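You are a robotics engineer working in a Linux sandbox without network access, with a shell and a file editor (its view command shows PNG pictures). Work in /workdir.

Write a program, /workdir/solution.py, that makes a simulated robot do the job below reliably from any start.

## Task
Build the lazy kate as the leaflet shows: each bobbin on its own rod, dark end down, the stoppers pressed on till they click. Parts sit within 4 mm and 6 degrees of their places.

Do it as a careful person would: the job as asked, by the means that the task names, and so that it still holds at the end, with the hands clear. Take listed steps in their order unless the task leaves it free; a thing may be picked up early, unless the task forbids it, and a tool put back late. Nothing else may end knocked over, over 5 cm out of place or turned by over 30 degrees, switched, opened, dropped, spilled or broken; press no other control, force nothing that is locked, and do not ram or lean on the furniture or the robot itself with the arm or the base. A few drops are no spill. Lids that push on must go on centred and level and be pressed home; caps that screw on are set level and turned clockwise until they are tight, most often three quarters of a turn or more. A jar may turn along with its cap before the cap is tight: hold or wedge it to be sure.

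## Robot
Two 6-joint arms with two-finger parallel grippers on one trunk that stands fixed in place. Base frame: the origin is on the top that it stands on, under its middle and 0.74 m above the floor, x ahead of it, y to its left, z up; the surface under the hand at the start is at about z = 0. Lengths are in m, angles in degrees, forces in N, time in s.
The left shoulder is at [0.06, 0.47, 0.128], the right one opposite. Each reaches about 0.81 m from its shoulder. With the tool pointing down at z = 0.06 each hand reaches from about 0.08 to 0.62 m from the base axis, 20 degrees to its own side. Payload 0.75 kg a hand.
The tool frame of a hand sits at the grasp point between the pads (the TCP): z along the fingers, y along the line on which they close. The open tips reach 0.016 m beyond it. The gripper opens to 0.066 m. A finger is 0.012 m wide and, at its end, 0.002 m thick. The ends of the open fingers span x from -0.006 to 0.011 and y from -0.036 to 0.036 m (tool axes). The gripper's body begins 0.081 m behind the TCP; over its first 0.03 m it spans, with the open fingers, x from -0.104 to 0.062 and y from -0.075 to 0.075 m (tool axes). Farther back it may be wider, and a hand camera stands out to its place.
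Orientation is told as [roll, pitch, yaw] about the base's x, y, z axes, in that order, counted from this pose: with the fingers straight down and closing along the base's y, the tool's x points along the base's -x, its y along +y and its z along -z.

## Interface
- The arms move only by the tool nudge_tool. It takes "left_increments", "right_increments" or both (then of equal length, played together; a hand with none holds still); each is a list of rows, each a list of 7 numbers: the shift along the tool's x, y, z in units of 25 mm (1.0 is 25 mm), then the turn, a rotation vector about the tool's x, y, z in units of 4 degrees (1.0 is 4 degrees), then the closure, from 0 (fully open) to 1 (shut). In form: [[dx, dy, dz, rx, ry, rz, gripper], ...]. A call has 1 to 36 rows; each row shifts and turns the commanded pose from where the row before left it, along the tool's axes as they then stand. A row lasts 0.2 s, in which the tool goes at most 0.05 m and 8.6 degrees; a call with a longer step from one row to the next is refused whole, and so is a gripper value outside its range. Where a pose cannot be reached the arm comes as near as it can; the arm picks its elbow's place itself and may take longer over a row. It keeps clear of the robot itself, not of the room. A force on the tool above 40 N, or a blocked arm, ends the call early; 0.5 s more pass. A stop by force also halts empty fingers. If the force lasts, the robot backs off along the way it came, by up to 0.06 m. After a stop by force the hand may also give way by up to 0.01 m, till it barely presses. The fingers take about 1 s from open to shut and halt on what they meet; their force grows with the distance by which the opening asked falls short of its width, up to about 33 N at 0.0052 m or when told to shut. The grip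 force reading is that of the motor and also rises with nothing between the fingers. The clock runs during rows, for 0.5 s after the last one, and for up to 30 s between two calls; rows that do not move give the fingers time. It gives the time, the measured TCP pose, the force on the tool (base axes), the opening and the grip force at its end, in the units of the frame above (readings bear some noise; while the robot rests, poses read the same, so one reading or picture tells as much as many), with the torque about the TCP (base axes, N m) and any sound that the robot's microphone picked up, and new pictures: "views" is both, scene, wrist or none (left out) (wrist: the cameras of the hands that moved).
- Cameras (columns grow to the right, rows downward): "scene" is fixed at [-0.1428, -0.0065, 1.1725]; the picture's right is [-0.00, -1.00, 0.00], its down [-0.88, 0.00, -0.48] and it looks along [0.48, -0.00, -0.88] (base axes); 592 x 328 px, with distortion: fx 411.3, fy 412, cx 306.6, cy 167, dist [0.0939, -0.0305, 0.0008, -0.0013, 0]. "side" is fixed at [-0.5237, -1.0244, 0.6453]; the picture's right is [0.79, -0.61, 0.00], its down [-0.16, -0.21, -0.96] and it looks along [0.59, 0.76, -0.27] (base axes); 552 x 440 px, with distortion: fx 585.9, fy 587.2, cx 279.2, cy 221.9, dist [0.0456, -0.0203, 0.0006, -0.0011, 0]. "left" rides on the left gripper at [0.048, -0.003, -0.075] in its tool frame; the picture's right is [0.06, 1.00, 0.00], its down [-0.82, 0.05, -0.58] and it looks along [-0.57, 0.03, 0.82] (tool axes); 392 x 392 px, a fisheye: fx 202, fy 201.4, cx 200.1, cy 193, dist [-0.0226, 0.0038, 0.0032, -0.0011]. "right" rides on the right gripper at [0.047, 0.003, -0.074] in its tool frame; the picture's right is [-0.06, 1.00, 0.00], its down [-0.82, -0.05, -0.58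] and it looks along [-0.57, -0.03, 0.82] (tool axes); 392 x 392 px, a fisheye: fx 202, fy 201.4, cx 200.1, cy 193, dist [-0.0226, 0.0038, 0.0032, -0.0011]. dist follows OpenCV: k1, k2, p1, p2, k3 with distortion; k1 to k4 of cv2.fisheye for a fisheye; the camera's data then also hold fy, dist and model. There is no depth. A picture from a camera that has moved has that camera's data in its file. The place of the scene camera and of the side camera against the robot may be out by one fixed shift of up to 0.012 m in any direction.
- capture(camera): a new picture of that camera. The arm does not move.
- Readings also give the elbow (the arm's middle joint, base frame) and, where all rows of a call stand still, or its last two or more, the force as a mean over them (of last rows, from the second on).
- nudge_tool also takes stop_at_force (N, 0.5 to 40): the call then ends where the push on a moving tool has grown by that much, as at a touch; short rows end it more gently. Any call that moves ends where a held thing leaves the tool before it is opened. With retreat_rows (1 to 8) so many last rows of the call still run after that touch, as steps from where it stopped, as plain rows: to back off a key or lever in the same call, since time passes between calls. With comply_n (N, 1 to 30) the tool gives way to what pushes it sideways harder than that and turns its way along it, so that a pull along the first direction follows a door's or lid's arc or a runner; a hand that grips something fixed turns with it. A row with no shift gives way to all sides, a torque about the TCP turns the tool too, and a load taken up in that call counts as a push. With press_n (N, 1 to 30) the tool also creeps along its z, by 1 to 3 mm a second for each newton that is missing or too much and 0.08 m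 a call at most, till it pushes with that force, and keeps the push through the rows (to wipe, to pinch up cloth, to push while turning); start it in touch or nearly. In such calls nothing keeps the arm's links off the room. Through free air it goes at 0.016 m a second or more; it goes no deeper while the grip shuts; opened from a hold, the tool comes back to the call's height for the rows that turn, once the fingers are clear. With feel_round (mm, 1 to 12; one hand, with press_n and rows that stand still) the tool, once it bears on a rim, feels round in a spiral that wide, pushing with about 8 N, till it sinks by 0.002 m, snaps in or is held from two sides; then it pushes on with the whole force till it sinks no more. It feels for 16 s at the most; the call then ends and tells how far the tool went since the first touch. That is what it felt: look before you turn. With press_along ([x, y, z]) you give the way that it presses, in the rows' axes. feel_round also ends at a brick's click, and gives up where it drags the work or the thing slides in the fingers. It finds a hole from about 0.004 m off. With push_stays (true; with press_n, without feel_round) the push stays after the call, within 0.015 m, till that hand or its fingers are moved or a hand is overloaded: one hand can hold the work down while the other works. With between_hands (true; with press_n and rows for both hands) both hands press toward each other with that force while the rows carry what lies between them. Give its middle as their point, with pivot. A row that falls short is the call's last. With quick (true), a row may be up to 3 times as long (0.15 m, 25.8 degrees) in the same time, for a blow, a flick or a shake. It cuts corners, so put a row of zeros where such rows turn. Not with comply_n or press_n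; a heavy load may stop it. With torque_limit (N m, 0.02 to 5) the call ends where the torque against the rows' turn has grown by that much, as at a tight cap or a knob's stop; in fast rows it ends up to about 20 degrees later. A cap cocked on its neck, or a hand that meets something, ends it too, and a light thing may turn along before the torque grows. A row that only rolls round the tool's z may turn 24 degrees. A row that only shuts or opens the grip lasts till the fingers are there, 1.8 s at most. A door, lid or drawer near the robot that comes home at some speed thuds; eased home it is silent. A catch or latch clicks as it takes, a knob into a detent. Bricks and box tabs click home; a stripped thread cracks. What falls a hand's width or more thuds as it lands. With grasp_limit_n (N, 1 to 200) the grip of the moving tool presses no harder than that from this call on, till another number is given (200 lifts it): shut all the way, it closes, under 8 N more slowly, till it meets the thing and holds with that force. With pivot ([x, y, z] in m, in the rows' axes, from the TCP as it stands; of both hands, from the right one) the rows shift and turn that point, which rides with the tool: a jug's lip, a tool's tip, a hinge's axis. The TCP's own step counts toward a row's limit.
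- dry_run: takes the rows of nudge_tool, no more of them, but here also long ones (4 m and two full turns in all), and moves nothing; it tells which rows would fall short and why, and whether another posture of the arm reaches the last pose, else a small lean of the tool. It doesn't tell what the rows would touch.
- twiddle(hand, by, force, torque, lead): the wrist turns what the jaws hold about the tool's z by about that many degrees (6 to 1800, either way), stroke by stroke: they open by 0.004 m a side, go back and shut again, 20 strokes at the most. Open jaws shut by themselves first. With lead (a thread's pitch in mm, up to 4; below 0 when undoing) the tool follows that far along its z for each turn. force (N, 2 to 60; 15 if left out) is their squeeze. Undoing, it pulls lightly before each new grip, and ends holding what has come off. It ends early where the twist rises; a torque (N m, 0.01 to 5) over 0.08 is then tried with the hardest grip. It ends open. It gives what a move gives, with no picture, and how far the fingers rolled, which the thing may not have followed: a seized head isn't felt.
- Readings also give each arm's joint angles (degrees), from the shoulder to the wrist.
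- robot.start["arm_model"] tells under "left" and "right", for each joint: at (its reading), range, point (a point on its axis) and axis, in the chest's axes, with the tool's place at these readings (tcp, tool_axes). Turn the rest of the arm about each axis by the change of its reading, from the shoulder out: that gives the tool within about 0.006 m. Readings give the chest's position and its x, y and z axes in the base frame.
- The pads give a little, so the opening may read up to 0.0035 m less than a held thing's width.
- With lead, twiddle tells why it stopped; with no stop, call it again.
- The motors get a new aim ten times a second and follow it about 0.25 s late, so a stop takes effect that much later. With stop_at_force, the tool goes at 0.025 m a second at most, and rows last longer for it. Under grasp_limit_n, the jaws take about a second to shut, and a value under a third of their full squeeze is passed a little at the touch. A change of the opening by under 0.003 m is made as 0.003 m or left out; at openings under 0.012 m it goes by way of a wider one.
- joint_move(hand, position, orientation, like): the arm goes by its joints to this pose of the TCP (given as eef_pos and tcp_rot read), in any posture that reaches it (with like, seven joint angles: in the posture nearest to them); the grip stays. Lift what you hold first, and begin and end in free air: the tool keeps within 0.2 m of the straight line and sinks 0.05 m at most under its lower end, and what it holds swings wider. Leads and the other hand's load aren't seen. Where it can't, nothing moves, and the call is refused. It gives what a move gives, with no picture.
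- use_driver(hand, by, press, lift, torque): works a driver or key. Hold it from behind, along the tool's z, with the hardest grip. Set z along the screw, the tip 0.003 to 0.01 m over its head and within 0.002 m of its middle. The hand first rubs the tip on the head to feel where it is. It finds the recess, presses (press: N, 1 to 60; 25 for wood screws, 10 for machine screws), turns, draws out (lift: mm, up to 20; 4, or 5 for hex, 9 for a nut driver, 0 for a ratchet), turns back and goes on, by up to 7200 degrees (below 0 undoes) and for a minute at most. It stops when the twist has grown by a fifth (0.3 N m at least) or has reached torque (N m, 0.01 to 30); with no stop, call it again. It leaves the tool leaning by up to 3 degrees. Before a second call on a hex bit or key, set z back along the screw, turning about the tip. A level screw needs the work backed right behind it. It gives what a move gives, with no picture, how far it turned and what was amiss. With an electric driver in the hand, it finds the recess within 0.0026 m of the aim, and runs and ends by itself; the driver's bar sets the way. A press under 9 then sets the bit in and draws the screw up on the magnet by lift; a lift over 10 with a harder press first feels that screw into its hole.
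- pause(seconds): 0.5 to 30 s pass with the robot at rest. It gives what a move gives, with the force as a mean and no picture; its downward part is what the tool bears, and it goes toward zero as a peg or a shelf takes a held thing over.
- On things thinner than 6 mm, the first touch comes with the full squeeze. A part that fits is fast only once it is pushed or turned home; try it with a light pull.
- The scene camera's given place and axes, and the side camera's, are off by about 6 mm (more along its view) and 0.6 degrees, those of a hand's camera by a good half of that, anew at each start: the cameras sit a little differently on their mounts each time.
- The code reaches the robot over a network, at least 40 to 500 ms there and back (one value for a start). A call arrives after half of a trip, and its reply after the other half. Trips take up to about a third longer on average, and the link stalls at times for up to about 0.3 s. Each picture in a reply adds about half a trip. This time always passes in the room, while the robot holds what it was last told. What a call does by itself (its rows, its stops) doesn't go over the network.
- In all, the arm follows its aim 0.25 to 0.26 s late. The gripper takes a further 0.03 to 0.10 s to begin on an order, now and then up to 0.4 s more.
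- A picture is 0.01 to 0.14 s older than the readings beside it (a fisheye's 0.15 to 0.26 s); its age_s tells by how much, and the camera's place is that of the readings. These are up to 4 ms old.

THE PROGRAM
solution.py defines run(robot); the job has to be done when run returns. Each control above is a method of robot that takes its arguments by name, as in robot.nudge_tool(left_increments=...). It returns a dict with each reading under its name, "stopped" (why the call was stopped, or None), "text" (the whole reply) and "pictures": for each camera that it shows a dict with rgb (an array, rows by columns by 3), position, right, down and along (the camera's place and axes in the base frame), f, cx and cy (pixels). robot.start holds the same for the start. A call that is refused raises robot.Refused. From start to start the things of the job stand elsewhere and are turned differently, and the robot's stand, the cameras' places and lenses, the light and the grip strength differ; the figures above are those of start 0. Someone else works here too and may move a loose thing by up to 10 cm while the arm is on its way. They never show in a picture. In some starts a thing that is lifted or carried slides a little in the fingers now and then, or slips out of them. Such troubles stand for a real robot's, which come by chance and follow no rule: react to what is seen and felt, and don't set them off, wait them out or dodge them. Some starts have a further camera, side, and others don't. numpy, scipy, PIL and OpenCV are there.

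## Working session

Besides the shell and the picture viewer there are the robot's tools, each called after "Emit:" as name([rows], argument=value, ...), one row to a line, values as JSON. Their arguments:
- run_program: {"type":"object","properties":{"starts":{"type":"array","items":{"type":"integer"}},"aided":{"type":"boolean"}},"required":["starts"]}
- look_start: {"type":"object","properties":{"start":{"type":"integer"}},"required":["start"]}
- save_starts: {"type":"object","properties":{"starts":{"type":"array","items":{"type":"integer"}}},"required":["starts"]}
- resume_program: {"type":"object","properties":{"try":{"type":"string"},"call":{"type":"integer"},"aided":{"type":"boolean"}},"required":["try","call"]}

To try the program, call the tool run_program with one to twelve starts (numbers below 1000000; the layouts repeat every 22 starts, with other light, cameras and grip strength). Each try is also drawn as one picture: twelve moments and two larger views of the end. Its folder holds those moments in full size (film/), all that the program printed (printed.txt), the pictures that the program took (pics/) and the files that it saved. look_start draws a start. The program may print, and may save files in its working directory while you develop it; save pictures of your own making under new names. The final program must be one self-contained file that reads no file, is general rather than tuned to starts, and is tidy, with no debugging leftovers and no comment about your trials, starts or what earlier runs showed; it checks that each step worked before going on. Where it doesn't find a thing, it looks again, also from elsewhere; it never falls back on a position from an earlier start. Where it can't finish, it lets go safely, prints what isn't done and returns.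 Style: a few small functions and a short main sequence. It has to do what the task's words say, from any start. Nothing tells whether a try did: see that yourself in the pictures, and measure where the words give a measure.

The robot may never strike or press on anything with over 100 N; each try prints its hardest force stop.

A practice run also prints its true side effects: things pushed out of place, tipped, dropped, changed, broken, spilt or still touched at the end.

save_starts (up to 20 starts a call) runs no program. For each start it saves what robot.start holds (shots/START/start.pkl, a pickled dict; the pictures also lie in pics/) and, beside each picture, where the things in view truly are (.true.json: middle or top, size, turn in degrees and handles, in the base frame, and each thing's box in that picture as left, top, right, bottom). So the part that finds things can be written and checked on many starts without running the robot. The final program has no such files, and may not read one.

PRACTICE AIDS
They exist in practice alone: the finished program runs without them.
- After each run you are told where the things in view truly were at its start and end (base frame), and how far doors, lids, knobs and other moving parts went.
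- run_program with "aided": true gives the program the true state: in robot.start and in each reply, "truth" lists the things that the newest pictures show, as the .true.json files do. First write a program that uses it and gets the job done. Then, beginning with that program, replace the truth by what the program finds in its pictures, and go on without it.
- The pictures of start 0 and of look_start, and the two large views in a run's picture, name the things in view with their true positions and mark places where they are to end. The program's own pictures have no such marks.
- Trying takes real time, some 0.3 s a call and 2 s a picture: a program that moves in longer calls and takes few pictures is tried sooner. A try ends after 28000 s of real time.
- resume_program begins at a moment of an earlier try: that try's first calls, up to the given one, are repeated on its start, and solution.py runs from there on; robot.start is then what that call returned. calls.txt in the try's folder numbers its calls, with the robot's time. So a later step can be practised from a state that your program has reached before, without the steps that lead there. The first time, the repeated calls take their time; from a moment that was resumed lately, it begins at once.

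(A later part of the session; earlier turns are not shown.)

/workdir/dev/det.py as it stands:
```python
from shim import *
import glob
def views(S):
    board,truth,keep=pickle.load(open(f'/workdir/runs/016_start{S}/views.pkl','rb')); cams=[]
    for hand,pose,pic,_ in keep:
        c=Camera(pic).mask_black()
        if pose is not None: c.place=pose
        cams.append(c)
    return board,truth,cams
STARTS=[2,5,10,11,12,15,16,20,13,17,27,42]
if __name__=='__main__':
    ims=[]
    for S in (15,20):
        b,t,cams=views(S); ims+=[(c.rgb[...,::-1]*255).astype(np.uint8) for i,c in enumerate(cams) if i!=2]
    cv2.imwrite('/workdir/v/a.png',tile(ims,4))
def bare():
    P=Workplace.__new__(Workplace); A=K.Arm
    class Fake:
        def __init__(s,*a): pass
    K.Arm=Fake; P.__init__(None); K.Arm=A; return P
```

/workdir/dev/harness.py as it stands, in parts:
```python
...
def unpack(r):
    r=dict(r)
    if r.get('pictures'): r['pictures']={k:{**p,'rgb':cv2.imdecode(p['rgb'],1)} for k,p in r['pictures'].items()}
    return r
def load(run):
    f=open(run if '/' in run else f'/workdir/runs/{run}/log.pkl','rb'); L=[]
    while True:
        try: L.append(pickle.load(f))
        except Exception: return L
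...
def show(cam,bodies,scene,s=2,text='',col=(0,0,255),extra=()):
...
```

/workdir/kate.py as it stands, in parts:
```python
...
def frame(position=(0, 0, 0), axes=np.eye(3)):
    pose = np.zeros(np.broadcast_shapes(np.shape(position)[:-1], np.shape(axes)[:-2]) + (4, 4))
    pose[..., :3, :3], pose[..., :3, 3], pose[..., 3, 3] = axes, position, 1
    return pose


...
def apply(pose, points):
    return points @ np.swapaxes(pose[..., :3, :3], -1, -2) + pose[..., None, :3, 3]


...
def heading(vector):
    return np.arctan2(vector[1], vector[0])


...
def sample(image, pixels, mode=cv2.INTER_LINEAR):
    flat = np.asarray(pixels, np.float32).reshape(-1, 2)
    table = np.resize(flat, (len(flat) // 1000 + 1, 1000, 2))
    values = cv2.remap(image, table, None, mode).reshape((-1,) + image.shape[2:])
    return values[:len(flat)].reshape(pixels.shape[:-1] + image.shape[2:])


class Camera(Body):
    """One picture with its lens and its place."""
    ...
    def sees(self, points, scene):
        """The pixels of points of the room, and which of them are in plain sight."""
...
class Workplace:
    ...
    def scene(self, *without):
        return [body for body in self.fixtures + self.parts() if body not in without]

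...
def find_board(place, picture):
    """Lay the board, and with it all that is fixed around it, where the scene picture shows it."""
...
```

Emit:
run_program(starts=[46,48,50,54,57,58,59,60,61,62,63,65], aided=true)

```text
start 46: the program ran to its end; ended at 1329 s after 617 calls; force stops 0; side effects: none; picture: runs/020_start46/film.png
truly, at the start (base frame, m): steel rod middle [0.365, 0.255, 0.088], turned -90.0 degrees; felt brake pad middle [0.275, 0.24, 0.021], turned -90.0 degrees; spinning bobbin middle [0.392, -0.246, 0.059], turned -54.0 degrees; steel rod middle [0.365, 0.31, 0.088], turned -90.0 degrees; felt brake pad middle [0.275, 0.308, 0.021], turned -90.0 degrees; spinning bobbin middle [0.144, -0.186, 0.05], turned -140.0 degrees; steel rod middle [0.365, 0.365, 0.088], turned -90.0 degrees; felt brake pad middle [0.275, 0.376, 0.021], turned -90.0 degrees; spinning bobbin middle [0.469, -0.071, 0.054], turned 142.0 degrees; wooden stopper middle [0.137, 0.118, 0.013], turned 120.0 degrees; wooden stopper middle [0.184, -0.074, 0.013], turned 88.0 degrees; wooden stopper middle [0.103, 0.04, 0.013], turned 2.0 degrees; napkin basket middle [0.32, -0.56, 0.025], turned -90.0 degrees; yellow t-shirt middle [0.324, 0.734, 0.039], its own corners (two of the hem, then the upper outer ends) [[0.265, 0.728, 0.006], [0.306, 0.733, 0.005], [0.361, 0.636, 0.005], [0.278, 0.81, 0.005]], the middle of its top edge [0.417, 0.727, 0.005], 20% lying open; shirt basket middle [0.32, 0.732, 0.025], turned -90.0 degrees; snap tube middle [0.77, 0.515, 0.326], turned -153.0 degrees
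truly, at the end (base frame, m): steel rod middle [0.325, -0.015, 0.092], turned 177.0 degrees; felt brake pad middle [0.326, -0.015, 0.043], turned -80.0 degrees; spinning bobbin middle [0.325, 0.155, 0.097], turned -72.0 degrees; steel rod middle [0.325, 0.07, 0.092], turned 148.0 degrees; felt brake pad middle [0.325, 0.071, 0.043], turned -102.0 degrees; spinning bobbin middle [0.326, 0.07, 0.097], turned -72.0 degrees; steel rod middle [0.325, 0.155, 0.092], turned -51.0 degrees; felt brake pad middle [0.326, 0.155, 0.043], turned -79.0 degrees; spinning bobbin middle [0.325, -0.014, 0.097], turned 170.0 degrees; wooden stopper middle [0.325, -0.015, 0.168], turned 115.0 degrees; wooden stopper middle [0.325, 0.155, 0.168], turned 87.0 degrees; wooden stopper middle [0.325, 0.07, 0.168], turned 22.0 degrees; napkin basket middle [0.32, -0.56, 0.025], turned -90.0 degrees; lazy kate base middle [0.325, 0.07, 0.024], turned -90.0 degrees; lazy kate board middle [0.325, 0.07, 0.016], turned -90.0 degrees; leaflet middle [0.521, 0.065, 0.473], turned -89.0 degrees
truly, parts that move: label printer lid turns from 0 (shut) to 100 (open) degrees: -0 at the start, -0 to -0 on the way, -0 at the end
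Trying again, as the stopper is not where it should be.
The lazy kate is built.

start 48: the program ran to its end; ended at 1164 s after 543 calls; force stops 0; side effects: none; picture: runs/020_start48/film.png
truly, at the start (base frame, m): steel rod middle [0.365, 0.255, 0.088], turned -90.0 degrees; felt brake pad middle [0.275, 0.24, 0.021], turned -90.0 degrees; spinning bobbin middle [0.321, -0.258, 0.059], turned -91.0 degrees; steel rod middle [0.365, 0.31, 0.088], turned -90.0 degrees; felt brake pad middle [0.275, 0.308, 0.021], turned -90.0 degrees; spinning bobbin middle [0.141, -0.155, 0.05], turned -164.0 degrees; steel rod middle [0.365, 0.365, 0.088], turned -90.0 degrees; felt brake pad middle [0.275, 0.376, 0.021], turned -90.0 degrees; spinning bobbin middle [0.411, -0.131, 0.059], turned -172.0 degrees; wooden stopper middle [0.162, 0.148, 0.013], turned -19.0 degrees; wooden stopper middle [0.214, -0.05, 0.022], turned 59.0 degrees; wooden stopper middle [0.135, -0.068, 0.013], turned -111.0 degrees; napkin basket middle [0.32, -0.56, 0.025], turned -90.0 degrees; leaflet middle [0.528, 0.05, 0.473], turned -92.0 degrees; lazy kate board middle [0.325, 0.07, 0.016], turned -90.0 degrees; lazy kate base middle [0.325, 0.07, 0.024], turned -90.0 degrees
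truly, at the end (base frame, m): steel rod middle [0.325, -0.015, 0.092], turned -142.0 degrees; felt brake pad middle [0.325, 0.07, 0.043], turned -81.0 degrees; spinning bobbin middle [0.325, 0.154, 0.097], turned 19.0 degrees; steel rod middle [0.325, 0.07, 0.092], turned 179.0 degrees; felt brake pad middle [0.326, 0.155, 0.043], turned -101.0 degrees; spinning bobbin middle [0.325, 0.07, 0.097], turned -66.0 degrees; steel rod middle [0.325, 0.155, 0.092], turned -114.0 degrees; felt brake pad middle [0.325, -0.014, 0.043], turned 13.0 degrees; spinning bobbin middle [0.325, -0.014, 0.097], turned -140.0 degrees; wooden stopper middle [0.325, -0.015, 0.168], turned -51.0 degrees; wooden stopper middle [0.325, 0.07, 0.168], turned 58.0 degrees; wooden stopper middle [0.325, 0.155, 0.168], turned -50.0 degrees; napkin basket middle [0.32, -0.56, 0.025], turned -90.0 degrees; yellow t-shirt middle [0.324, 0.734, 0.039], its own corners (two of the hem, then the upper outer ends) [[0.265, 0.728, 0.006], [0.306, 0.733, 0.005], [0.361, 0.636, 0.005], [0.278, 0.81, 0.005]], the middle of its top edge [0.417, 0.727, 0.005], 20% lying open; lazy kate board middle [0.325, 0.07, 0.016], turned -90.0 degrees; lazy kate base middle [0.325, 0.07, 0.024], turned -90.0 degrees
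The lazy kate is built.

start 50: the program ran to its end; ended at 1357 s after 589 calls; force stops 0; side effects: none; picture: runs/020_start50/film.png
truly, at the start (base frame, m): steel rod middle [0.365, 0.205, 0.088], turned -90.0 degrees; felt brake pad middle [0.275, 0.19, 0.021], turned -90.0 degrees; spinning bobbin middle [0.332, -0.373, 0.05], turned -143.0 degrees; steel rod middle [0.365, 0.26, 0.088], turned -90.0 degrees; felt brake pad middle [0.275, 0.258, 0.021], turned -90.0 degrees; spinning bobbin middle [0.233, -0.177, 0.059], turned -41.0 degrees; steel rod middle [0.365, 0.315, 0.088], turned -90.0 degrees; felt brake pad middle [0.275, 0.326, 0.021], turned -90.0 degrees; spinning bobbin middle [0.386, -0.19, 0.059], turned 61.0 degrees; wooden stopper middle [0.214, 0.105, 0.022], turned 121.0 degrees; wooden stopper middle [0.092, -0.069, 0.013], turned -154.0 degrees; wooden stopper middle [0.157, -0.006, 0.013], turned 8.0 degrees; napkin basket middle [0.32, -0.61, 0.025], turned -90.0 degrees; yellow t-shirt middle [0.324, 0.684, 0.039], its own corners (two of the hem, then the upper outer ends) [[0.265, 0.678, 0.006], [0.306, 0.683, 0.005], [0.361, 0.586, 0.005], [0.278, 0.76, 0.005]], the middle of its top edge [0.417, 0.677, 0.005], 20% lying open; shirt basket middle [0.32, 0.682, 0.025], turned -90.0 degrees
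truly, at the end (base frame, m): steel rod middle [0.325, -0.065, 0.092], turned -170.0 degrees; felt brake pad middle [0.324, -0.065, 0.043], turned -101.0 degrees; spinning bobbin middle [0.326, 0.104, 0.097], turned 70.0 degrees; steel rod middle [0.325, 0.019, 0.092], turned 165.0 degrees; felt brake pad middle [0.324, 0.019, 0.043], turned -103.0 degrees; spinning bobbin middle [0.325, 0.019, 0.097], turned 31.0 degrees; steel rod middle [0.325, 0.105, 0.092], turned 148.0 degrees; felt brake pad middle [0.326, 0.105, 0.043], turned 32.0 degrees; spinning bobbin middle [0.325, -0.065, 0.097], turned 15.0 degrees; wooden stopper middle [0.325, -0.065, 0.168], turned 123.0 degrees; wooden stopper middle [0.325, 0.105, 0.168], turned -68.0 degrees; wooden stopper middle [0.325, 0.019, 0.168], turned 29.0 degrees; napkin basket middle [0.32, -0.61, 0.025], turned -90.0 degrees; yellow t-shirt middle [0.324, 0.684, 0.039], its own corners (two of the hem, then the upper outer ends) [[0.265, 0.678, 0.006], [0.306, 0.683, 0.005], [0.361, 0.586, 0.005], [0.278, 0.76, 0.005]], the middle of its top edge [0.417, 0.677, 0.005], 20% lying open; shirt basket middle [0.32, 0.682, 0.025], turned -90.0 degrees; lazy kate board middle [0.325, 0.02, 0.016], turned -90.0 degrees
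The lazy kate is built.

start 54: the program ran to its end; ended at 1599 s after 629 calls; force stops 0; side effects: none; picture: runs/020_start54/film.png
truly, at the start (base frame, m): steel rod middle [0.365, 0.255, 0.088], turned -90.0 degrees; felt brake pad middle [0.275, 0.24, 0.021], turned -90.0 degrees; spinning bobbin middle [0.383, -0.299, 0.054], turned 124.0 degrees; steel rod middle [0.365, 0.31, 0.088], turned -90.0 degrees; felt brake pad middle [0.275, 0.308, 0.021], turned -90.0 degrees; spinning bobbin middle [0.229, -0.13, 0.059], turned 70.0 degrees; steel rod middle [0.365, 0.365, 0.088], turned -90.0 degrees; felt brake pad middle [0.275, 0.376, 0.021], turned -90.0 degrees; spinning bobbin middle [0.471, -0.012, 0.054], turned 8.0 degrees; wooden stopper middle [0.151, 0.136, 0.012], turned -156.0 degrees; wooden stopper middle [0.118, 0.048, 0.013], turned -155.0 degrees; wooden stopper middle [0.245, -0.049, 0.022], turned -81.0 degrees; napkin basket middle [0.32, -0.56, 0.025], turned -90.0 degrees; yellow t-shirt middle [0.324, 0.734, 0.039], its own corners (two of the hem, then the upper outer ends) [[0.265, 0.728, 0.006], [0.306, 0.733, 0.005], [0.361, 0.636, 0.005], [0.278, 0.81, 0.005]], the middle of its top edge [0.417, 0.727, 0.005], 20% lying open; shirt basket middle [0.32, 0.732, 0.025], turned -90.0 degrees; lazy kate board middle [0.325, 0.07, 0.016], turned -90.0 degrees
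truly, at the end (base frame, m): steel rod middle [0.325, -0.015, 0.092], turned 178.0 degrees; felt brake pad middle [0.325, -0.015, 0.043], turned -101.0 degrees; spinning bobbin middle [0.324, 0.156, 0.097], turned 48.0 degrees; steel rod middle [0.325, 0.07, 0.092], turned 178.0 degrees; felt brake pad middle [0.325, 0.07, 0.043], turned -102.0 degrees; spinning bobbin middle [0.326, 0.07, 0.097], turned 125.0 degrees; steel rod middle [0.325, 0.155, 0.092], turned -141.0 degrees; felt brake pad middle [0.325, 0.155, 0.043], turned 31.0 degrees; spinning bobbin middle [0.326, -0.015, 0.097], turned 58.0 degrees; wooden stopper middle [0.325, 0.155, 0.168], turned -15.0 degrees; wooden stopper middle [0.325, 0.07, 0.168], turned 158.0 degrees; wooden stopper middle [0.325, -0.015, 0.168], turned -100.0 degrees; napkin basket middle [0.32, -0.56, 0.025], turned -90.0 degrees; lazy kate base middle [0.325, 0.07, 0.024], turned -90.0 degrees; lazy kate board middle [0.325, 0.07, 0.016], turned -90.0 degrees; yellow t-shirt middle [0.324, 0.734, 0.039], its own corners (two of the hem, then the upper outer ends) [[0.265, 0.728, 0.006], [0.306, 0.733, 0.005], [0.361, 0.636, 0.005], [0.278, 0.81, 0.005]], the middle of its top edge [0.417, 0.727, 0.005], 20% lying open
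Trying again, as things are not as they were by the stopper.
The lazy kate is built.

start 57: the program ran to its end; ended at 1317 s after 600 calls; force stops 0; side effects: none; picture: runs/020_start57/film.png
truly, at the start (base frame, m): steel rod middle [0.365, 0.255, 0.088], turned -90.0 degrees; felt brake pad middle [0.275, 0.24, 0.021], turned -90.0 degrees; spinning bobbin middle [0.357, -0.255, 0.059], turned -132.0 degrees; steel rod middle [0.365, 0.31, 0.088], turned -90.0 degrees; felt brake pad middle [0.275, 0.308, 0.021], turned -90.0 degrees; spinning bobbin middle [0.12, -0.083, 0.05], turned 161.0 degrees; steel rod middle [0.365, 0.365, 0.088], turned -90.0 degrees; felt brake pad middle [0.275, 0.376, 0.021], turned -90.0 degrees; spinning bobbin middle [0.451, -0.142, 0.058], turned -113.0 degrees; wooden stopper middle [0.087, 0.114, 0.013], turned 90.0 degrees; wooden stopper middle [0.191, 0.016, 0.013], turned -89.0 degrees; wooden stopper middle [0.126, 0.027, 0.013], turned 136.0 degrees; napkin basket middle [0.32, -0.56, 0.025], turned -90.0 degrees; leaflet middle [0.522, 0.059, 0.473], turned -88.0 degrees; lazy kate base middle [0.325, 0.07, 0.024], turned -90.0 degrees; lazy kate board middle [0.325, 0.07, 0.016], turned -90.0 degrees
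truly, at the end (base frame, m): steel rod middle [0.325, -0.015, 0.092], turned 177.0 degrees; felt brake pad middle [0.326, -0.015, 0.043], turned -81.0 degrees; spinning bobbin middle [0.326, 0.155, 0.097], turned 40.0 degrees; steel rod middle [0.325, 0.07, 0.092], turned 177.0 degrees; felt brake pad middle [0.325, 0.07, 0.043], turned -103.0 degrees; spinning bobbin middle [0.326, 0.07, 0.097], turned -98.0 degrees; steel rod middle [0.326, 0.155, 0.092], turned -170.0 degrees; felt brake pad middle [0.325, 0.155, 0.043], turned 31.0 degrees; spinning bobbin middle [0.326, -0.015, 0.097], turned -81.0 degrees; wooden stopper middle [0.325, 0.07, 0.168], turned 22.0 degrees; wooden stopper middle [0.326, 0.155, 0.168], turned -109.0 degrees; wooden stopper middle [0.325, -0.015, 0.168], turned 94.0 degrees; napkin basket middle [0.32, -0.56, 0.025], turned -90.0 degrees; lazy kate board middle [0.325, 0.07, 0.016], turned -90.0 degrees; lazy kate base middle [0.325, 0.07, 0.024], turned -90.0 degrees; yellow t-shirt middle [0.324, 0.734, 0.039], its own corners (two of the hem, then the upper outer ends) [[0.265, 0.728, 0.006], [0.306, 0.733, 0.005], [0.361, 0.636, 0.005], [0.278, 0.81, 0.005]], the middle of its top edge [0.417, 0.727, 0.005], 20% lying open
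truly, parts that move: label printer lid turns from 0 (shut) to 100 (open) degrees: -0 at the start, -0 to -0 on the way, -0 at the end
The lazy kate is built.

start 58: the program ran to its end; ended at 1204 s after 548 calls; force stops 0; side effects: none; picture: runs/020_start58/film.png
truly, at the start (base frame, m): steel rod middle [0.365, 0.255, 0.088], turned -90.0 degrees; felt brake pad middle [0.275, 0.24, 0.021], turned -90.0 degrees; spinning bobbin middle [0.399, -0.224, 0.059], turned 35.0 degrees; steel rod middle [0.365, 0.31, 0.088], turned -90.0 degrees; felt brake pad middle [0.275, 0.308, 0.021], turned -90.0 degrees; spinning bobbin middle [0.282, -0.105, 0.059], turned 79.0 degrees; steel rod middle [0.365, 0.365, 0.088], turned -90.0 degrees; felt brake pad middle [0.275, 0.376, 0.021], turned -90.0 degrees; spinning bobbin middle [0.432, -0.102, 0.059], turned -117.0 degrees; wooden stopper middle [0.152, 0.118, 0.013], turned -120.0 degrees; wooden stopper middle [0.14, 0.021, 0.013], turned -17.0 degrees; wooden stopper middle [0.216, -0.042, 0.022], turned -156.0 degrees; napkin basket middle [0.32, -0.56, 0.025], turned -90.0 degrees; yellow t-shirt middle [0.324, 0.734, 0.039], its own corners (two of the hem, then the upper outer ends) [[0.265, 0.728, 0.006], [0.306, 0.733, 0.005], [0.361, 0.636, 0.005], [0.278, 0.81, 0.005]], the middle of its top edge [0.417, 0.727, 0.005], 20% lying open; shirt basket middle [0.32, 0.732, 0.025], turned -90.0 degrees; leaflet middle [0.527, 0.065, 0.473], turned -88.0 degrees
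truly, at the end (base frame, m): steel rod middle [0.325, -0.015, 0.092], turned -139.0 degrees; felt brake pad middle [0.324, -0.016, 0.043], turned -123.0 degrees; spinning bobbin middle [0.326, 0.154, 0.097], turned 160.0 degrees; steel rod middle [0.325, 0.07, 0.092], turned 179.0 degrees; felt brake pad middle [0.325, 0.069, 0.043], turned -102.0 degrees; spinning bobbin middle [0.325, 0.069, 0.097], turned 113.0 degrees; steel rod middle [0.325, 0.155, 0.092], turned -148.0 degrees; felt brake pad middle [0.326, 0.155, 0.043], turned 32.0 degrees; spinning bobbin middle [0.325, -0.016, 0.097], turned -99.0 degrees; wooden stopper middle [0.325, -0.015, 0.168], turned -140.0 degrees; wooden stopper middle [0.325, 0.07, 0.168], turned -46.0 degrees; wooden stopper middle [0.325, 0.155, 0.168], turned -150.0 degrees; napkin basket middle [0.32, -0.56, 0.025], turned -90.0 degrees; lazy kate board middle [0.325, 0.07, 0.016], turned -90.0 degrees; lazy kate base middle [0.325, 0.07, 0.024], turned -90.0 degrees; yellow t-shirt middle [0.324, 0.734, 0.039], its own corners (two of the hem, then the upper outer ends) [[0.265, 0.728, 0.006], [0.306, 0.733, 0.005], [0.361, 0.636, 0.005], [0.278, 0.81, 0.005]], the middle of its top edge [0.417, 0.727, 0.005], 20% lying open
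truly, parts that move: label printer lid turns from 0 (shut) to 100 (open) degrees: -0 at the start, -0 to -0 on the way, -0 at the end
The lazy kate is built.

start 59: the program ran to its end; ended at 1173 s after 531 calls; force stops 0; side effects: none; picture: runs/020_start59/film.png
truly, at the start (base frame, m): steel rod middle [0.365, 0.255, 0.088], turned -90.0 degrees; felt brake pad middle [0.275, 0.24, 0.021], turned -90.0 degrees; spinning bobbin middle [0.422, -0.221, 0.059], turned -2.0 degrees; steel rod middle [0.365, 0.31, 0.088], turned -90.0 degrees; felt brake pad middle [0.275, 0.308, 0.021], turned -90.0 degrees; spinning bobbin middle [0.246, -0.148, 0.059], turned 16.0 degrees; steel rod middle [0.365, 0.365, 0.088], turned -90.0 degrees; felt brake pad middle [0.275, 0.376, 0.021], turned -90.0 degrees; spinning bobbin middle [0.419, -0.138, 0.059], turned -33.0 degrees; wooden stopper middle [0.137, 0.147, 0.013], turned 91.0 degrees; wooden stopper middle [0.143, -0.01, 0.013], turned -141.0 degrees; wooden stopper middle [0.335, -0.143, 0.022], turned 20.0 degrees; napkin basket middle [0.32, -0.56, 0.025], turned -90.0 degrees; yellow t-shirt middle [0.324, 0.734, 0.039], its own corners (two of the hem, then the upper outer ends) [[0.265, 0.728, 0.006], [0.306, 0.733, 0.005], [0.361, 0.636, 0.005], [0.278, 0.81, 0.005]], the middle of its top edge [0.417, 0.727, 0.005], 20% lying open; shirt basket middle [0.32, 0.732, 0.025], turned -90.0 degrees
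truly, at the end (base frame, m): steel rod middle [0.325, -0.015, 0.092], turned -141.0 degrees; felt brake pad middle [0.326, 0.07, 0.043], turned -83.0 degrees; spinning bobbin middle [0.326, 0.155, 0.097], turned -172.0 degrees; steel rod middle [0.325, 0.07, 0.092], turned 178.0 degrees; felt brake pad middle [0.325, 0.155, 0.043], turned -101.0 degrees; spinning bobbin middle [0.325, 0.07, 0.097], turned 73.0 degrees; steel rod middle [0.325, 0.155, 0.092], turned -31.0 degrees; felt brake pad middle [0.325, -0.015, 0.043], turned 22.0 degrees; spinning bobbin middle [0.325, -0.016, 0.097], turned 57.0 degrees; wooden stopper middle [0.325, 0.155, 0.168], turned -110.0 degrees; wooden stopper middle [0.325, -0.015, 0.168], turned -161.0 degrees; wooden stopper middle [0.325, 0.07, 0.168], turned 49.0 degrees; napkin basket middle [0.32, -0.56, 0.025], turned -90.0 degrees; lazy kate board middle [0.325, 0.07, 0.016], turned -90.0 degrees; lazy kate base middle [0.325, 0.07, 0.024], turned -90.0 degrees; yellow t-shirt middle [0.324, 0.734, 0.039], its own corners (two of the hem, then the upper outer ends) [[0.265, 0.728, 0.006], [0.306, 0.733, 0.005], [0.361, 0.636, 0.005], [0.278, 0.81, 0.005]], the middle of its top edge [0.417, 0.727, 0.005], 20% lying open
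truly, parts that move: label printer lid turns from 0 (shut) to 100 (open) degrees: -0 at the start, -0 to -0 on the way, -0 at the end
The lazy kate is built.

start 60: the program ran to its end; ended at 5892 s after 1118 calls; force stops 0; side effects: napkin basket was pushed out of place; picture: runs/020_start60/film.png
truly, at the start (base frame, m): steel rod middle [0.365, 0.205, 0.088], turned -90.0 degrees; felt brake pad middle [0.275, 0.19, 0.021], turned -90.0 degrees; spinning bobbin middle [0.372, -0.347, 0.05], turned 138.0 degrees; steel rod middle [0.365, 0.26, 0.088], turned -90.0 degrees; felt brake pad middle [0.275, 0.258, 0.021], turned -90.0 degrees; spinning bobbin middle [0.228, -0.237, 0.059], turned 30.0 degrees; steel rod middle [0.365, 0.315, 0.088], turned -90.0 degrees; felt brake pad middle [0.275, 0.326, 0.021], turned -90.0 degrees; spinning bobbin middle [0.47, 0.075, 0.054], turned 128.0 degrees; wooden stopper middle [0.149, 0.083, 0.013], turned 155.0 degrees; wooden stopper middle [0.136, -0.08, 0.013], turned 135.0 degrees; wooden stopper middle [0.158, -0.023, 0.013], turned 90.0 degrees; napkin basket middle [0.32, -0.61, 0.025], turned -90.0 degrees; yellow t-shirt middle [0.324, 0.684, 0.039], its own corners (two of the hem, then the upper outer ends) [[0.265, 0.678, 0.006], [0.306, 0.683, 0.005], [0.361, 0.586, 0.005], [0.278, 0.76, 0.005]], the middle of its top edge [0.417, 0.677, 0.005], 20% lying open; shirt basket middle [0.32, 0.682, 0.025], turned -90.0 degrees; snap tube middle [0.77, 0.465, 0.326], turned -153.0 degrees
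truly, at the end (base frame, m): steel rod middle [0.359, -0.034, 0.042], turned -2.0 degrees; felt brake pad middle [0.285, 0.015, 0.028], turned -43.0 degrees; spinning bobbin middle [0.345, -0.539, 0.05], turned 153.0 degrees; steel rod middle [0.318, -0.007, 0.035], turned -157.0 degrees; felt brake pad middle [0.284, 0.066, 0.021], turned -94.0 degrees; spinning bobbin middle [0.203, -0.424, 0.059], turned 26.0 degrees; steel rod middle [0.378, 0.117, 0.088], turned -94.0 degrees; felt brake pad middle [0.288, 0.134, 0.021], turned -94.0 degrees; spinning bobbin middle [0.094, -0.131, 0.05], turned -36.0 degrees; wooden stopper middle [0.149, 0.083, 0.013], turned 155.0 degrees; wooden stopper middle [0.136, -0.08, 0.013], turned 135.0 degrees; wooden stopper middle [0.158, -0.023, 0.013], turned 90.0 degrees; lazy kate base middle [0.317, -0.175, 0.024], turned -94.0 degrees; lazy kate board middle [0.318, -0.175, 0.016], turned -94.0 degrees; yellow t-shirt middle [0.324, 0.684, 0.039], its own corners (two of the hem, then the upper outer ends) [[0.265, 0.678, 0.006], [0.306, 0.683, 0.005], [0.361, 0.586, 0.005], [0.278, 0.76, 0.005]], the middle of its top edge [0.417, 0.677, 0.005], 20% lying open; napkin basket middle [0.306, -0.722, 0.025], turned -95.0 degrees
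truly, parts that move: label printer lid turns from 0 (shut) to 100 (open) degrees: -0 at the start, -0 to -0 on the way, -0 at the end
Trying again, as the rod is not where it should be.
Trying again, as the rod is not where it should be.
Trying again, as the rod is not where it should be.
Trying again, as no part for the right rod is found or can be reached.
Trying again, as no part for the right rod is found or can be reached.
Trying again, as no part for the right rod is found or can be reached.
Trying again, as no part for the right rod is found or can be reached.
Trying again, as no part for the right rod is found or can be reached.
Trying again, as no part for the right rod is found or can be reached.
Trying again, as no part for the right rod is found or can be reached.
Trying again, as no part for the right rod is found or can be reached.
Trying again, as no part for the right rod is found or can be reached.
Trying again, as no part for the right rod is found or can be reached.
Trying again, as no part for the right rod is found or can be reached.
Not done: the right rod, the middle rod, the left rod, the right felt pad, the middle felt pad, the left felt pad, the middle grey bobbin, the right teal bobbin, the left orange bobbin, the right stopper, the middle stopper, the left stopper.

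start 61: the program ran to its end; ended at 1138 s after 526 calls; force stops 0; side effects: none; picture: runs/020_start61/film.png
truly, at the start (base frame, m): steel rod middle [0.365, 0.255, 0.088], turned -90.0 degrees; felt brake pad middle [0.275, 0.24, 0.021], turned -90.0 degrees; spinning bobbin middle [0.384, -0.305, 0.05], turned 104.0 degrees; steel rod middle [0.365, 0.31, 0.088], turned -90.0 degrees; felt brake pad middle [0.275, 0.308, 0.021], turned -90.0 degrees; spinning bobbin middle [0.245, -0.159, 0.059], turned -45.0 degrees; steel rod middle [0.365, 0.365, 0.088], turned -90.0 degrees; felt brake pad middle [0.275, 0.376, 0.021], turned -90.0 degrees; spinning bobbin middle [0.437, -0.025, 0.059], turned 153.0 degrees; wooden stopper middle [0.23, 0.147, 0.022], turned 75.0 degrees; wooden stopper middle [0.156, 0.094, 0.013], turned 92.0 degrees; wooden stopper middle [0.231, -0.05, 0.022], turned 67.0 degrees; napkin basket middle [0.32, -0.56, 0.025], turned -90.0 degrees; leaflet middle [0.525, 0.07, 0.473], turned -90.0 degrees; lazy kate base middle [0.325, 0.07, 0.024], turned -90.0 degrees; lazy kate board middle [0.325, 0.07, 0.016], turned -90.0 degrees
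truly, at the end (base frame, m): steel rod middle [0.325, -0.015, 0.092], turned 178.0 degrees; felt brake pad middle [0.325, -0.014, 0.043], turned -103.0 degrees; spinning bobbin middle [0.325, 0.155, 0.097], turned 170.0 degrees; steel rod middle [0.325, 0.07, 0.092], turned 168.0 degrees; felt brake pad middle [0.325, 0.07, 0.043], turned -103.0 degrees; spinning bobbin middle [0.324, 0.071, 0.097], turned 24.0 degrees; steel rod middle [0.325, 0.155, 0.092], turned -61.0 degrees; felt brake pad middle [0.325, 0.156, 0.043], turned 33.0 degrees; spinning bobbin middle [0.325, -0.014, 0.097], turned 117.0 degrees; wooden stopper middle [0.325, 0.07, 0.168], turned 82.0 degrees; wooden stopper middle [0.325, -0.015, 0.168], turned 74.0 degrees; wooden stopper middle [0.325, 0.155, 0.168], turned 67.0 degrees; napkin basket middle [0.32, -0.56, 0.025], turned -90.0 degrees; yellow t-shirt middle [0.324, 0.734, 0.039], its own corners (two of the hem, then the upper outer ends) [[0.265, 0.728, 0.006], [0.306, 0.733, 0.005], [0.361, 0.636, 0.005], [0.278, 0.81, 0.005]], the middle of its top edge [0.417, 0.727, 0.005], 20% lying open; lazy kate board middle [0.325, 0.07, 0.016], turned -90.0 degrees; lazy kate base middle [0.325, 0.07, 0.024], turned -90.0 degrees
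The lazy kate is built.

start 62: the program ran to its end; ended at 1281 s after 532 calls; force stops 0; side effects: none; picture: runs/020_start62/film.png
truly, at the start (base frame, m): steel rod middle [0.365, 0.255, 0.088], turned -90.0 degrees; felt brake pad middle [0.275, 0.24, 0.021], turned -90.0 degrees; spinning bobbin middle [0.389, -0.189, 0.059], turned 87.0 degrees; steel rod middle [0.365, 0.31, 0.088], turned -90.0 degrees; felt brake pad middle [0.275, 0.308, 0.021], turned -90.0 degrees; spinning bobbin middle [0.13, -0.109, 0.05], turned 35.0 degrees; steel rod middle [0.365, 0.365, 0.088], turned -90.0 degrees; felt brake pad middle [0.275, 0.376, 0.021], turned -90.0 degrees; spinning bobbin middle [0.468, -0.106, 0.055], turned -129.0 degrees; wooden stopper middle [0.173, 0.127, 0.013], turned 126.0 degrees; wooden stopper middle [0.249, 0.032, 0.022], turned 83.0 degrees; wooden stopper middle [0.301, -0.106, 0.022], turned 52.0 degrees; napkin basket middle [0.32, -0.56, 0.025], turned -90.0 degrees; lazy kate base middle [0.325, 0.07, 0.024], turned -90.0 degrees; lazy kate board middle [0.325, 0.07, 0.016], turned -90.0 degrees; leaflet middle [0.531, 0.055, 0.473], turned -91.0 degrees
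truly, at the end (base frame, m): steel rod middle [0.325, -0.015, 0.092], turned -143.0 degrees; felt brake pad middle [0.325, -0.015, 0.043], turned 12.0 degrees; spinning bobbin middle [0.325, 0.155, 0.097], turned -109.0 degrees; steel rod middle [0.325, 0.07, 0.092], turned 154.0 degrees; felt brake pad middle [0.326, 0.155, 0.043], turned 9.0 degrees; spinning bobbin middle [0.324, 0.07, 0.097], turned 148.0 degrees; steel rod middle [0.325, 0.155, 0.092], turned -151.0 degrees; felt brake pad middle [0.325, 0.069, 0.043], turned 22.0 degrees; spinning bobbin middle [0.325, -0.014, 0.097], turned -137.0 degrees; wooden stopper middle [0.325, -0.015, 0.168], turned 106.0 degrees; wooden stopper middle [0.325, 0.07, 0.168], turned 103.0 degrees; wooden stopper middle [0.325, 0.155, 0.168], turned -39.0 degrees; napkin basket middle [0.32, -0.56, 0.025], turned -90.0 degrees; lazy kate board middle [0.325, 0.07, 0.016], turned -90.0 degrees; lazy kate base middle [0.325, 0.07, 0.024], turned -90.0 degrees; yellow t-shirt middle [0.324, 0.734, 0.039], its own corners (two of the hem, then the upper outer ends) [[0.265, 0.728, 0.006], [0.306, 0.733, 0.005], [0.361, 0.636, 0.005], [0.278, 0.81, 0.005]], the middle of its top edge [0.417, 0.727, 0.005], 20% lying open
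The lazy kate is built.

start 63: the program ran to its end; ended at 1352 s after 601 calls; force stops 0; side effects: none; picture: runs/020_start63/film.png
truly, at the start (base frame, m): steel rod middle [0.365, 0.205, 0.088], turned -90.0 degrees; felt brake pad middle [0.275, 0.19, 0.021], turned -90.0 degrees; spinning bobbin middle [0.405, -0.261, 0.059], turned 93.0 degrees; steel rod middle [0.365, 0.26, 0.088], turned -90.0 degrees; felt brake pad middle [0.275, 0.258, 0.021], turned -90.0 degrees; spinning bobbin middle [0.211, -0.17, 0.059], turned 126.0 degrees; steel rod middle [0.365, 0.315, 0.088], turned -90.0 degrees; felt brake pad middle [0.275, 0.326, 0.021], turned -90.0 degrees; spinning bobbin middle [0.418, -0.061, 0.059], turned -177.0 degrees; wooden stopper middle [0.247, 0.105, 0.022], turned -76.0 degrees; wooden stopper middle [0.122, -0.078, 0.013], turned 150.0 degrees; wooden stopper middle [0.097, 0.019, 0.013], turned -128.0 degrees; napkin basket middle [0.32, -0.61, 0.025], turned -90.0 degrees; yellow t-shirt middle [0.324, 0.684, 0.039], its own corners (two of the hem, then the upper outer ends) [[0.265, 0.678, 0.006], [0.306, 0.683, 0.005], [0.361, 0.586, 0.005], [0.278, 0.76, 0.005]], the middle of its top edge [0.417, 0.677, 0.005], 20% lying open; shirt basket middle [0.32, 0.682, 0.025], turned -90.0 degrees
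truly, at the end (base frame, m): steel rod middle [0.325, -0.065, 0.092], turned -171.0 degrees; felt brake pad middle [0.325, -0.065, 0.043], turned 11.0 degrees; spinning bobbin middle [0.326, 0.104, 0.097], turned 152.0 degrees; steel rod middle [0.325, 0.02, 0.092], turned 178.0 degrees; felt brake pad middle [0.325, 0.105, 0.043], turned 17.0 degrees; spinning bobbin middle [0.325, 0.02, 0.097], turned -156.0 degrees; steel rod middle [0.325, 0.105, 0.092], turned 148.0 degrees; felt brake pad middle [0.326, 0.02, 0.043], turned 31.0 degrees; spinning bobbin middle [0.325, -0.064, 0.097], turned 154.0 degrees; wooden stopper middle [0.325, -0.065, 0.168], turned -57.0 degrees; wooden stopper middle [0.325, 0.02, 0.168], turned -151.0 degrees; wooden stopper middle [0.326, 0.104, 0.168], turned 171.0 degrees; napkin basket middle [0.32, -0.61, 0.025], turned -90.0 degrees; yellow t-shirt middle [0.324, 0.684, 0.039], its own corners (two of the hem, then the upper outer ends) [[0.265, 0.678, 0.006], [0.306, 0.683, 0.005], [0.361, 0.586, 0.005], [0.278, 0.76, 0.005]], the middle of its top edge [0.417, 0.677, 0.005], 20% lying open; shirt basket middle [0.32, 0.682, 0.025], turned -90.0 degrees; lazy kate board middle [0.325, 0.02, 0.016], turned -90.0 degrees
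Trying again, as the orange bobbin is not where it should be.
The lazy kate is built.

start 65: the program ran to its end; ended at 1302 s after 523 calls; force stops 0; side effects: none; picture: runs/020_start65/film.png
truly, at the start (base frame, m): steel rod middle [0.365, 0.255, 0.088], turned -90.0 degrees; felt brake pad middle [0.275, 0.24, 0.021], turned -90.0 degrees; spinning bobbin middle [0.433, -0.3, 0.05], turned 100.0 degrees; steel rod middle [0.365, 0.31, 0.088], turned -90.0 degrees; felt brake pad middle [0.275, 0.308, 0.021], turned -90.0 degrees; spinning bobbin middle [0.225, -0.107, 0.059], turned -132.0 degrees; steel rod middle [0.365, 0.365, 0.088], turned -90.0 degrees; felt brake pad middle [0.275, 0.376, 0.021], turned -90.0 degrees; spinning bobbin middle [0.425, -0.054, 0.059], turned 95.0 degrees; wooden stopper middle [0.168, 0.126, 0.013], turned -163.0 degrees; wooden stopper middle [0.144, 0.06, 0.013], turned 110.0 degrees; wooden stopper middle [0.247, 0.054, 0.022], turned 93.0 degrees; napkin basket middle [0.32, -0.56, 0.025], turned -90.0 degrees; leaflet middle [0.523, 0.053, 0.473], turned -92.0 degrees; lazy kate base middle [0.325, 0.07, 0.024], turned -90.0 degrees; lazy kate board middle [0.325, 0.07, 0.016], turned -90.0 degrees
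truly, at the end (base frame, m): steel rod middle [0.325, -0.015, 0.092], turned -139.0 degrees; felt brake pad middle [0.325, -0.015, 0.043], turned -103.0 degrees; spinning bobbin middle [0.326, 0.154, 0.097], turned -152.0 degrees; steel rod middle [0.325, 0.07, 0.092], turned -132.0 degrees; felt brake pad middle [0.326, 0.07, 0.043], turned -104.0 degrees; spinning bobbin middle [0.326, 0.07, 0.097], turned -76.0 degrees; steel rod middle [0.325, 0.155, 0.092], turned 165.0 degrees; felt brake pad middle [0.325, 0.155, 0.043], turned 33.0 degrees; spinning bobbin middle [0.325, -0.014, 0.097], turned 104.0 degrees; wooden stopper middle [0.325, -0.015, 0.168], turned 176.0 degrees; wooden stopper middle [0.325, 0.155, 0.168], turned 137.0 degrees; wooden stopper middle [0.325, 0.07, 0.168], turned 123.0 degrees; napkin basket middle [0.32, -0.56, 0.025], turned -90.0 degrees; lazy kate board middle [0.325, 0.07, 0.016], turned -90.0 degrees; lazy kate base middle [0.325, 0.07, 0.024], turned -90.0 degrees; yellow t-shirt middle [0.324, 0.734, 0.039], its own corners (two of the hem, then the upper outer ends) [[0.265, 0.728, 0.006], [0.306, 0.733, 0.005], [0.361, 0.636, 0.005], [0.278, 0.81, 0.005]], the middle of its top edge [0.417, 0.727, 0.005], 20% lying open
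truly, parts that move: ball winder spindle turns from 0 (shut) to 360 (open) degrees: 0 at the start, 0 to 0 on the way, 0 at the end
The lazy kate is built.
```

```bash
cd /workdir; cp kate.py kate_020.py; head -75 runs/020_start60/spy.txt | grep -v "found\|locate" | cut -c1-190
```

```text
[2 2s] board True [344.6  88.8]
[5 12s] board True [344.6  88.9]
[7 18s] SURVEY
[9 20s]   look lr 1199 0.39 d 23 37  
[10 20s]   stock fe 0.02/0.9
[12 26s]   look l 587 0.54 d 3  
[15 35s]   look r 768 0.42 d 21  
[16 40s]   judge -0.05 shows 0.03 1.07
[16 40s]   axis stopper l0.3/0 e[18.4 -1.6 -0.4] [369. 394. 507.]
[18 56s]   look l 962 0.44 d 1  
[21 65s]   look r 405 0.57 d 40  
[24 86s]   look l 722 0.45 d 2  
[27 99s]   look r 464 0.49 d 24  
[30 122s]   look l 734 0.51 d 1  
[33 130s]   look r 550 0.47 d 2  
[36 154s]   look l 698 0.41 d 2  
[39 164s]   look r 204 0.28 d 18  
[41 169s]   stock fe 0.10/0.3 fe 0.11/0.3 fe 0.08/0.3
[41 169s] SURVEY
[43 188s]   look lr 1119 0.43 d 2 8  
[44 188s]   stock 
[46 194s]   look l 640 0.56 d 1  
[49 202s]   look r 760 0.66 d 27  
[50 207s]   judge -0.06 shows 0.08 1.05
[52 220s]   look l 971 0.42 d 1  
[55 230s]   look r 379 0.68 d 13  
[58 248s]   look l 843 0.45 d 2  
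[61 261s]   look r 524 0.51 d 14  
[64 281s]   look l 766 0.50 d 1  
[67 290s]   look r 560 0.56 d 6  
```

```bash
cd /workdir/dev; cat > fb.py <<'E'
from det import *
L=load(sys.argv[1]); pics=[unpack(r)['pictures']['scene'] for nm,k,r in L[:8] if isinstance(r,dict) and 'scene' in (r.get('pictures') or {})]
P=bare(); ims=[]
old=K.fit
def f(c,b,s,fr,*a):
    x=P.board.place[:2,3]*1e3; r=old(c,b,s,fr,*a); print(x,'->',P.board.place[:2,3]*1e3,'%.1f'%(heading(P.board.place[:3,0])/DEG),r); global cam; cam=c[0]; return r
K.fit=f
print(find_board(P,pics[1]))
c=Camera(pics[1]); cv2.imwrite('/workdir/v/a.jpg',show(c,P.scene(),P.scene(),2.4))
B=frame((.325,.02,0)); S=BOARD.spots; pts=apply(B,S[:,:3]); u,ok=c.sees(pts,[])
r,g,b=np.log(sample(c.rgb,u)+.04).T; col=np.c_[(r+g+b)/3,r-g,g-b]; np.set_printoptions(precision=2)
for lab in set(S[:,6]): print(list(COLOURS)[int(lab)],np.median(col[S[:,6]==lab],0),list(COLOURS.values())[int(lab)])
E
python3 fb.py 020_start60
```

```text
[342. 134.] -> [344.8 131.4] 0.1 (783, np.float32(0.3766402))
[342. 170.] -> [347.  199.5] 0.1 (773, np.float32(0.32737902))
[342.  98.] -> [344.7  88.9] 0.1 (782, np.float32(0.4670778))
[366. 122.] -> [349.2 125.2] 0.1 (784, np.float32(0.38191858))
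[318. 122.] -> [341.7 127. ] 0.2 (785, np.float32(0.38222083))
True
mat [-0.83 -0.11  0.18] (-0.7, -0.22, 0.1, 0.5, 0.08, 0.06)
pine [-0.56  0.18  0.3 ] (-0.3, 0.1, 0.23, 0.35, 0.06, 0.06)
walnut [-0.91  0.41  0.36] (-0.85, 0.28, 0.26, 0.35, 0.08, 0.08)
felt [-0.43  0.15  0.2 ] (-0.55, 0, 0.03, 0.45, 0.05, 0.05)
```

View /workdir/v/a.jpg

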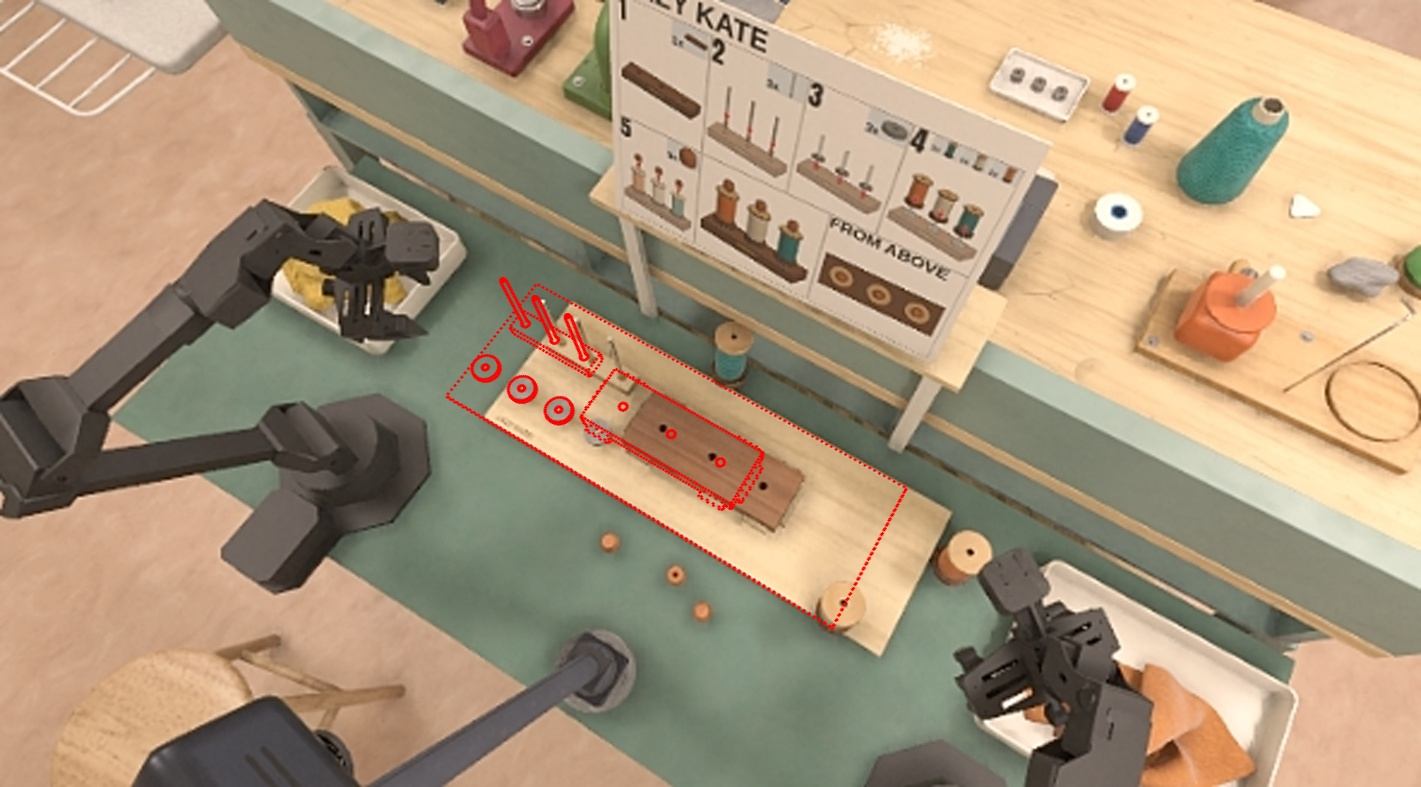

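Emit:
save_starts(starts=[60,100,101,102,103,104,105,106,107,108,109,110,111,112,113,114,115,116,117,118])

```text
shots/60: start.pkl, pics/000_scene.true.json, pics/000_right.true.json, pics/000_left.true.json, pics/000_side.true.json
shots/100: start.pkl, pics/000_scene.true.json, pics/000_right.true.json, pics/000_left.true.json, pics/000_side.true.json
shots/101: start.pkl, pics/000_scene.true.json, pics/000_right.true.json, pics/000_left.true.json, pics/000_side.true.json
shots/102: start.pkl, pics/000_scene.true.json, pics/000_right.true.json, pics/000_left.true.json, pics/000_side.true.json
shots/103: start.pkl, pics/000_scene.true.json, pics/000_right.true.json, pics/000_left.true.json, pics/000_side.true.json
shots/104: start.pkl, pics/000_scene.true.json, pics/000_right.true.json, pics/000_left.true.json, pics/000_side.true.json
shots/105: start.pkl, pics/000_scene.true.json, pics/000_right.true.json, pics/000_left.true.json, pics/000_side.true.json
shots/106: start.pkl, pics/000_scene.true.json, pics/000_right.true.json, pics/000_left.true.json, pics/000_side.true.json
shots/107: start.pkl, pics/000_scene.true.json, pics/000_right.true.json, pics/000_left.true.json, pics/000_side.true.json
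shots/108: start.pkl, pics/000_scene.true.json, pics/000_right.true.json, pics/000_left.true.json, pics/000_side.true.json
shots/109: start.pkl, pics/000_scene.true.json, pics/000_right.true.json, pics/000_left.true.json, pics/000_side.true.json
shots/110: start.pkl, pics/000_scene.true.json, pics/000_right.true.json, pics/000_left.true.json, pics/000_side.true.json
shots/111: start.pkl, pics/000_scene.true.json, pics/000_right.true.json, pics/000_left.true.json, pics/000_side.true.json
shots/112: start.pkl, pics/000_scene.true.json, pics/000_right.true.json, pics/000_left.true.json, pics/000_side.true.json
shots/113: start.pkl, pics/000_scene.true.json, pics/000_right.true.json, pics/000_left.true.json, pics/000_side.true.json
shots/114: start.pkl, pics/000_scene.true.json, pics/000_right.true.json, pics/000_left.true.json, pics/000_side.true.json
shots/115: start.pkl, pics/000_scene.true.json, pics/000_right.true.json, pics/000_left.true.json, pics/000_side.true.json
shots/116: start.pkl, pics/000_scene.true.json, pics/000_right.true.json, pics/000_left.true.json, pics/000_side.true.json
shots/117: start.pkl, pics/000_scene.true.json, pics/000_right.true.json, pics/000_left.true.json, pics/000_side.true.json
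shots/118: start.pkl, pics/000_scene.true.json, pics/000_right.true.json, pics/000_left.true.json, pics/000_side.true.json
```

Emit:
save_starts(starts=[119,120,121,122,123,124,125,126,127,128,129,130,131,132,133,134,135,136,137,138])

```text
shots/119: start.pkl, pics/000_scene.true.json, pics/000_right.true.json, pics/000_left.true.json, pics/000_side.true.json
shots/120: start.pkl, pics/000_scene.true.json, pics/000_right.true.json, pics/000_left.true.json, pics/000_side.true.json
shots/121: start.pkl, pics/000_scene.true.json, pics/000_right.true.json, pics/000_left.true.json, pics/000_side.true.json
shots/122: start.pkl, pics/000_scene.true.json, pics/000_right.true.json, pics/000_left.true.json, pics/000_side.true.json
shots/123: start.pkl, pics/000_scene.true.json, pics/000_right.true.json, pics/000_left.true.json, pics/000_side.true.json
shots/124: start.pkl, pics/000_scene.true.json, pics/000_right.true.json, pics/000_left.true.json, pics/000_side.true.json
shots/125: start.pkl, pics/000_scene.true.json, pics/000_right.true.json, pics/000_left.true.json, pics/000_side.true.json
shots/126: start.pkl, pics/000_scene.true.json, pics/000_right.true.json, pics/000_left.true.json, pics/000_side.true.json
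shots/127: start.pkl, pics/000_scene.true.json, pics/000_right.true.json, pics/000_left.true.json, pics/000_side.true.json
shots/128: start.pkl, pics/000_scene.true.json, pics/000_right.true.json, pics/000_left.true.json, pics/000_side.true.json
shots/129: start.pkl, pics/000_scene.true.json, pics/000_right.true.json, pics/000_left.true.json, pics/000_side.true.json
shots/130: start.pkl, pics/000_scene.true.json, pics/000_right.true.json, pics/000_left.true.json, pics/000_side.true.json
shots/131: start.pkl, pics/000_scene.true.json, pics/000_right.true.json, pics/000_left.true.json, pics/000_side.true.json
shots/132: start.pkl, pics/000_scene.true.json, pics/000_right.true.json, pics/000_left.true.json, pics/000_side.true.json
shots/133: start.pkl, pics/000_scene.true.json, pics/000_right.true.json, pics/000_left.true.json, pics/000_side.true.json
shots/134: start.pkl, pics/000_scene.true.json, pics/000_right.true.json, pics/000_left.true.json, pics/000_side.true.json
shots/135: start.pkl, pics/000_scene.true.json, pics/000_right.true.json, pics/000_left.true.json, pics/000_side.true.json
shots/136: start.pkl, pics/000_scene.true.json, pics/000_right.true.json, pics/000_left.true.json, pics/000_side.true.json
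shots/137: start.pkl, pics/000_scene.true.json, pics/000_right.true.json, pics/000_left.true.json, pics/000_side.true.json
shots/138: start.pkl, pics/000_scene.true.json, pics/000_right.true.json, pics/000_left.true.json, pics/000_side.true.json
```

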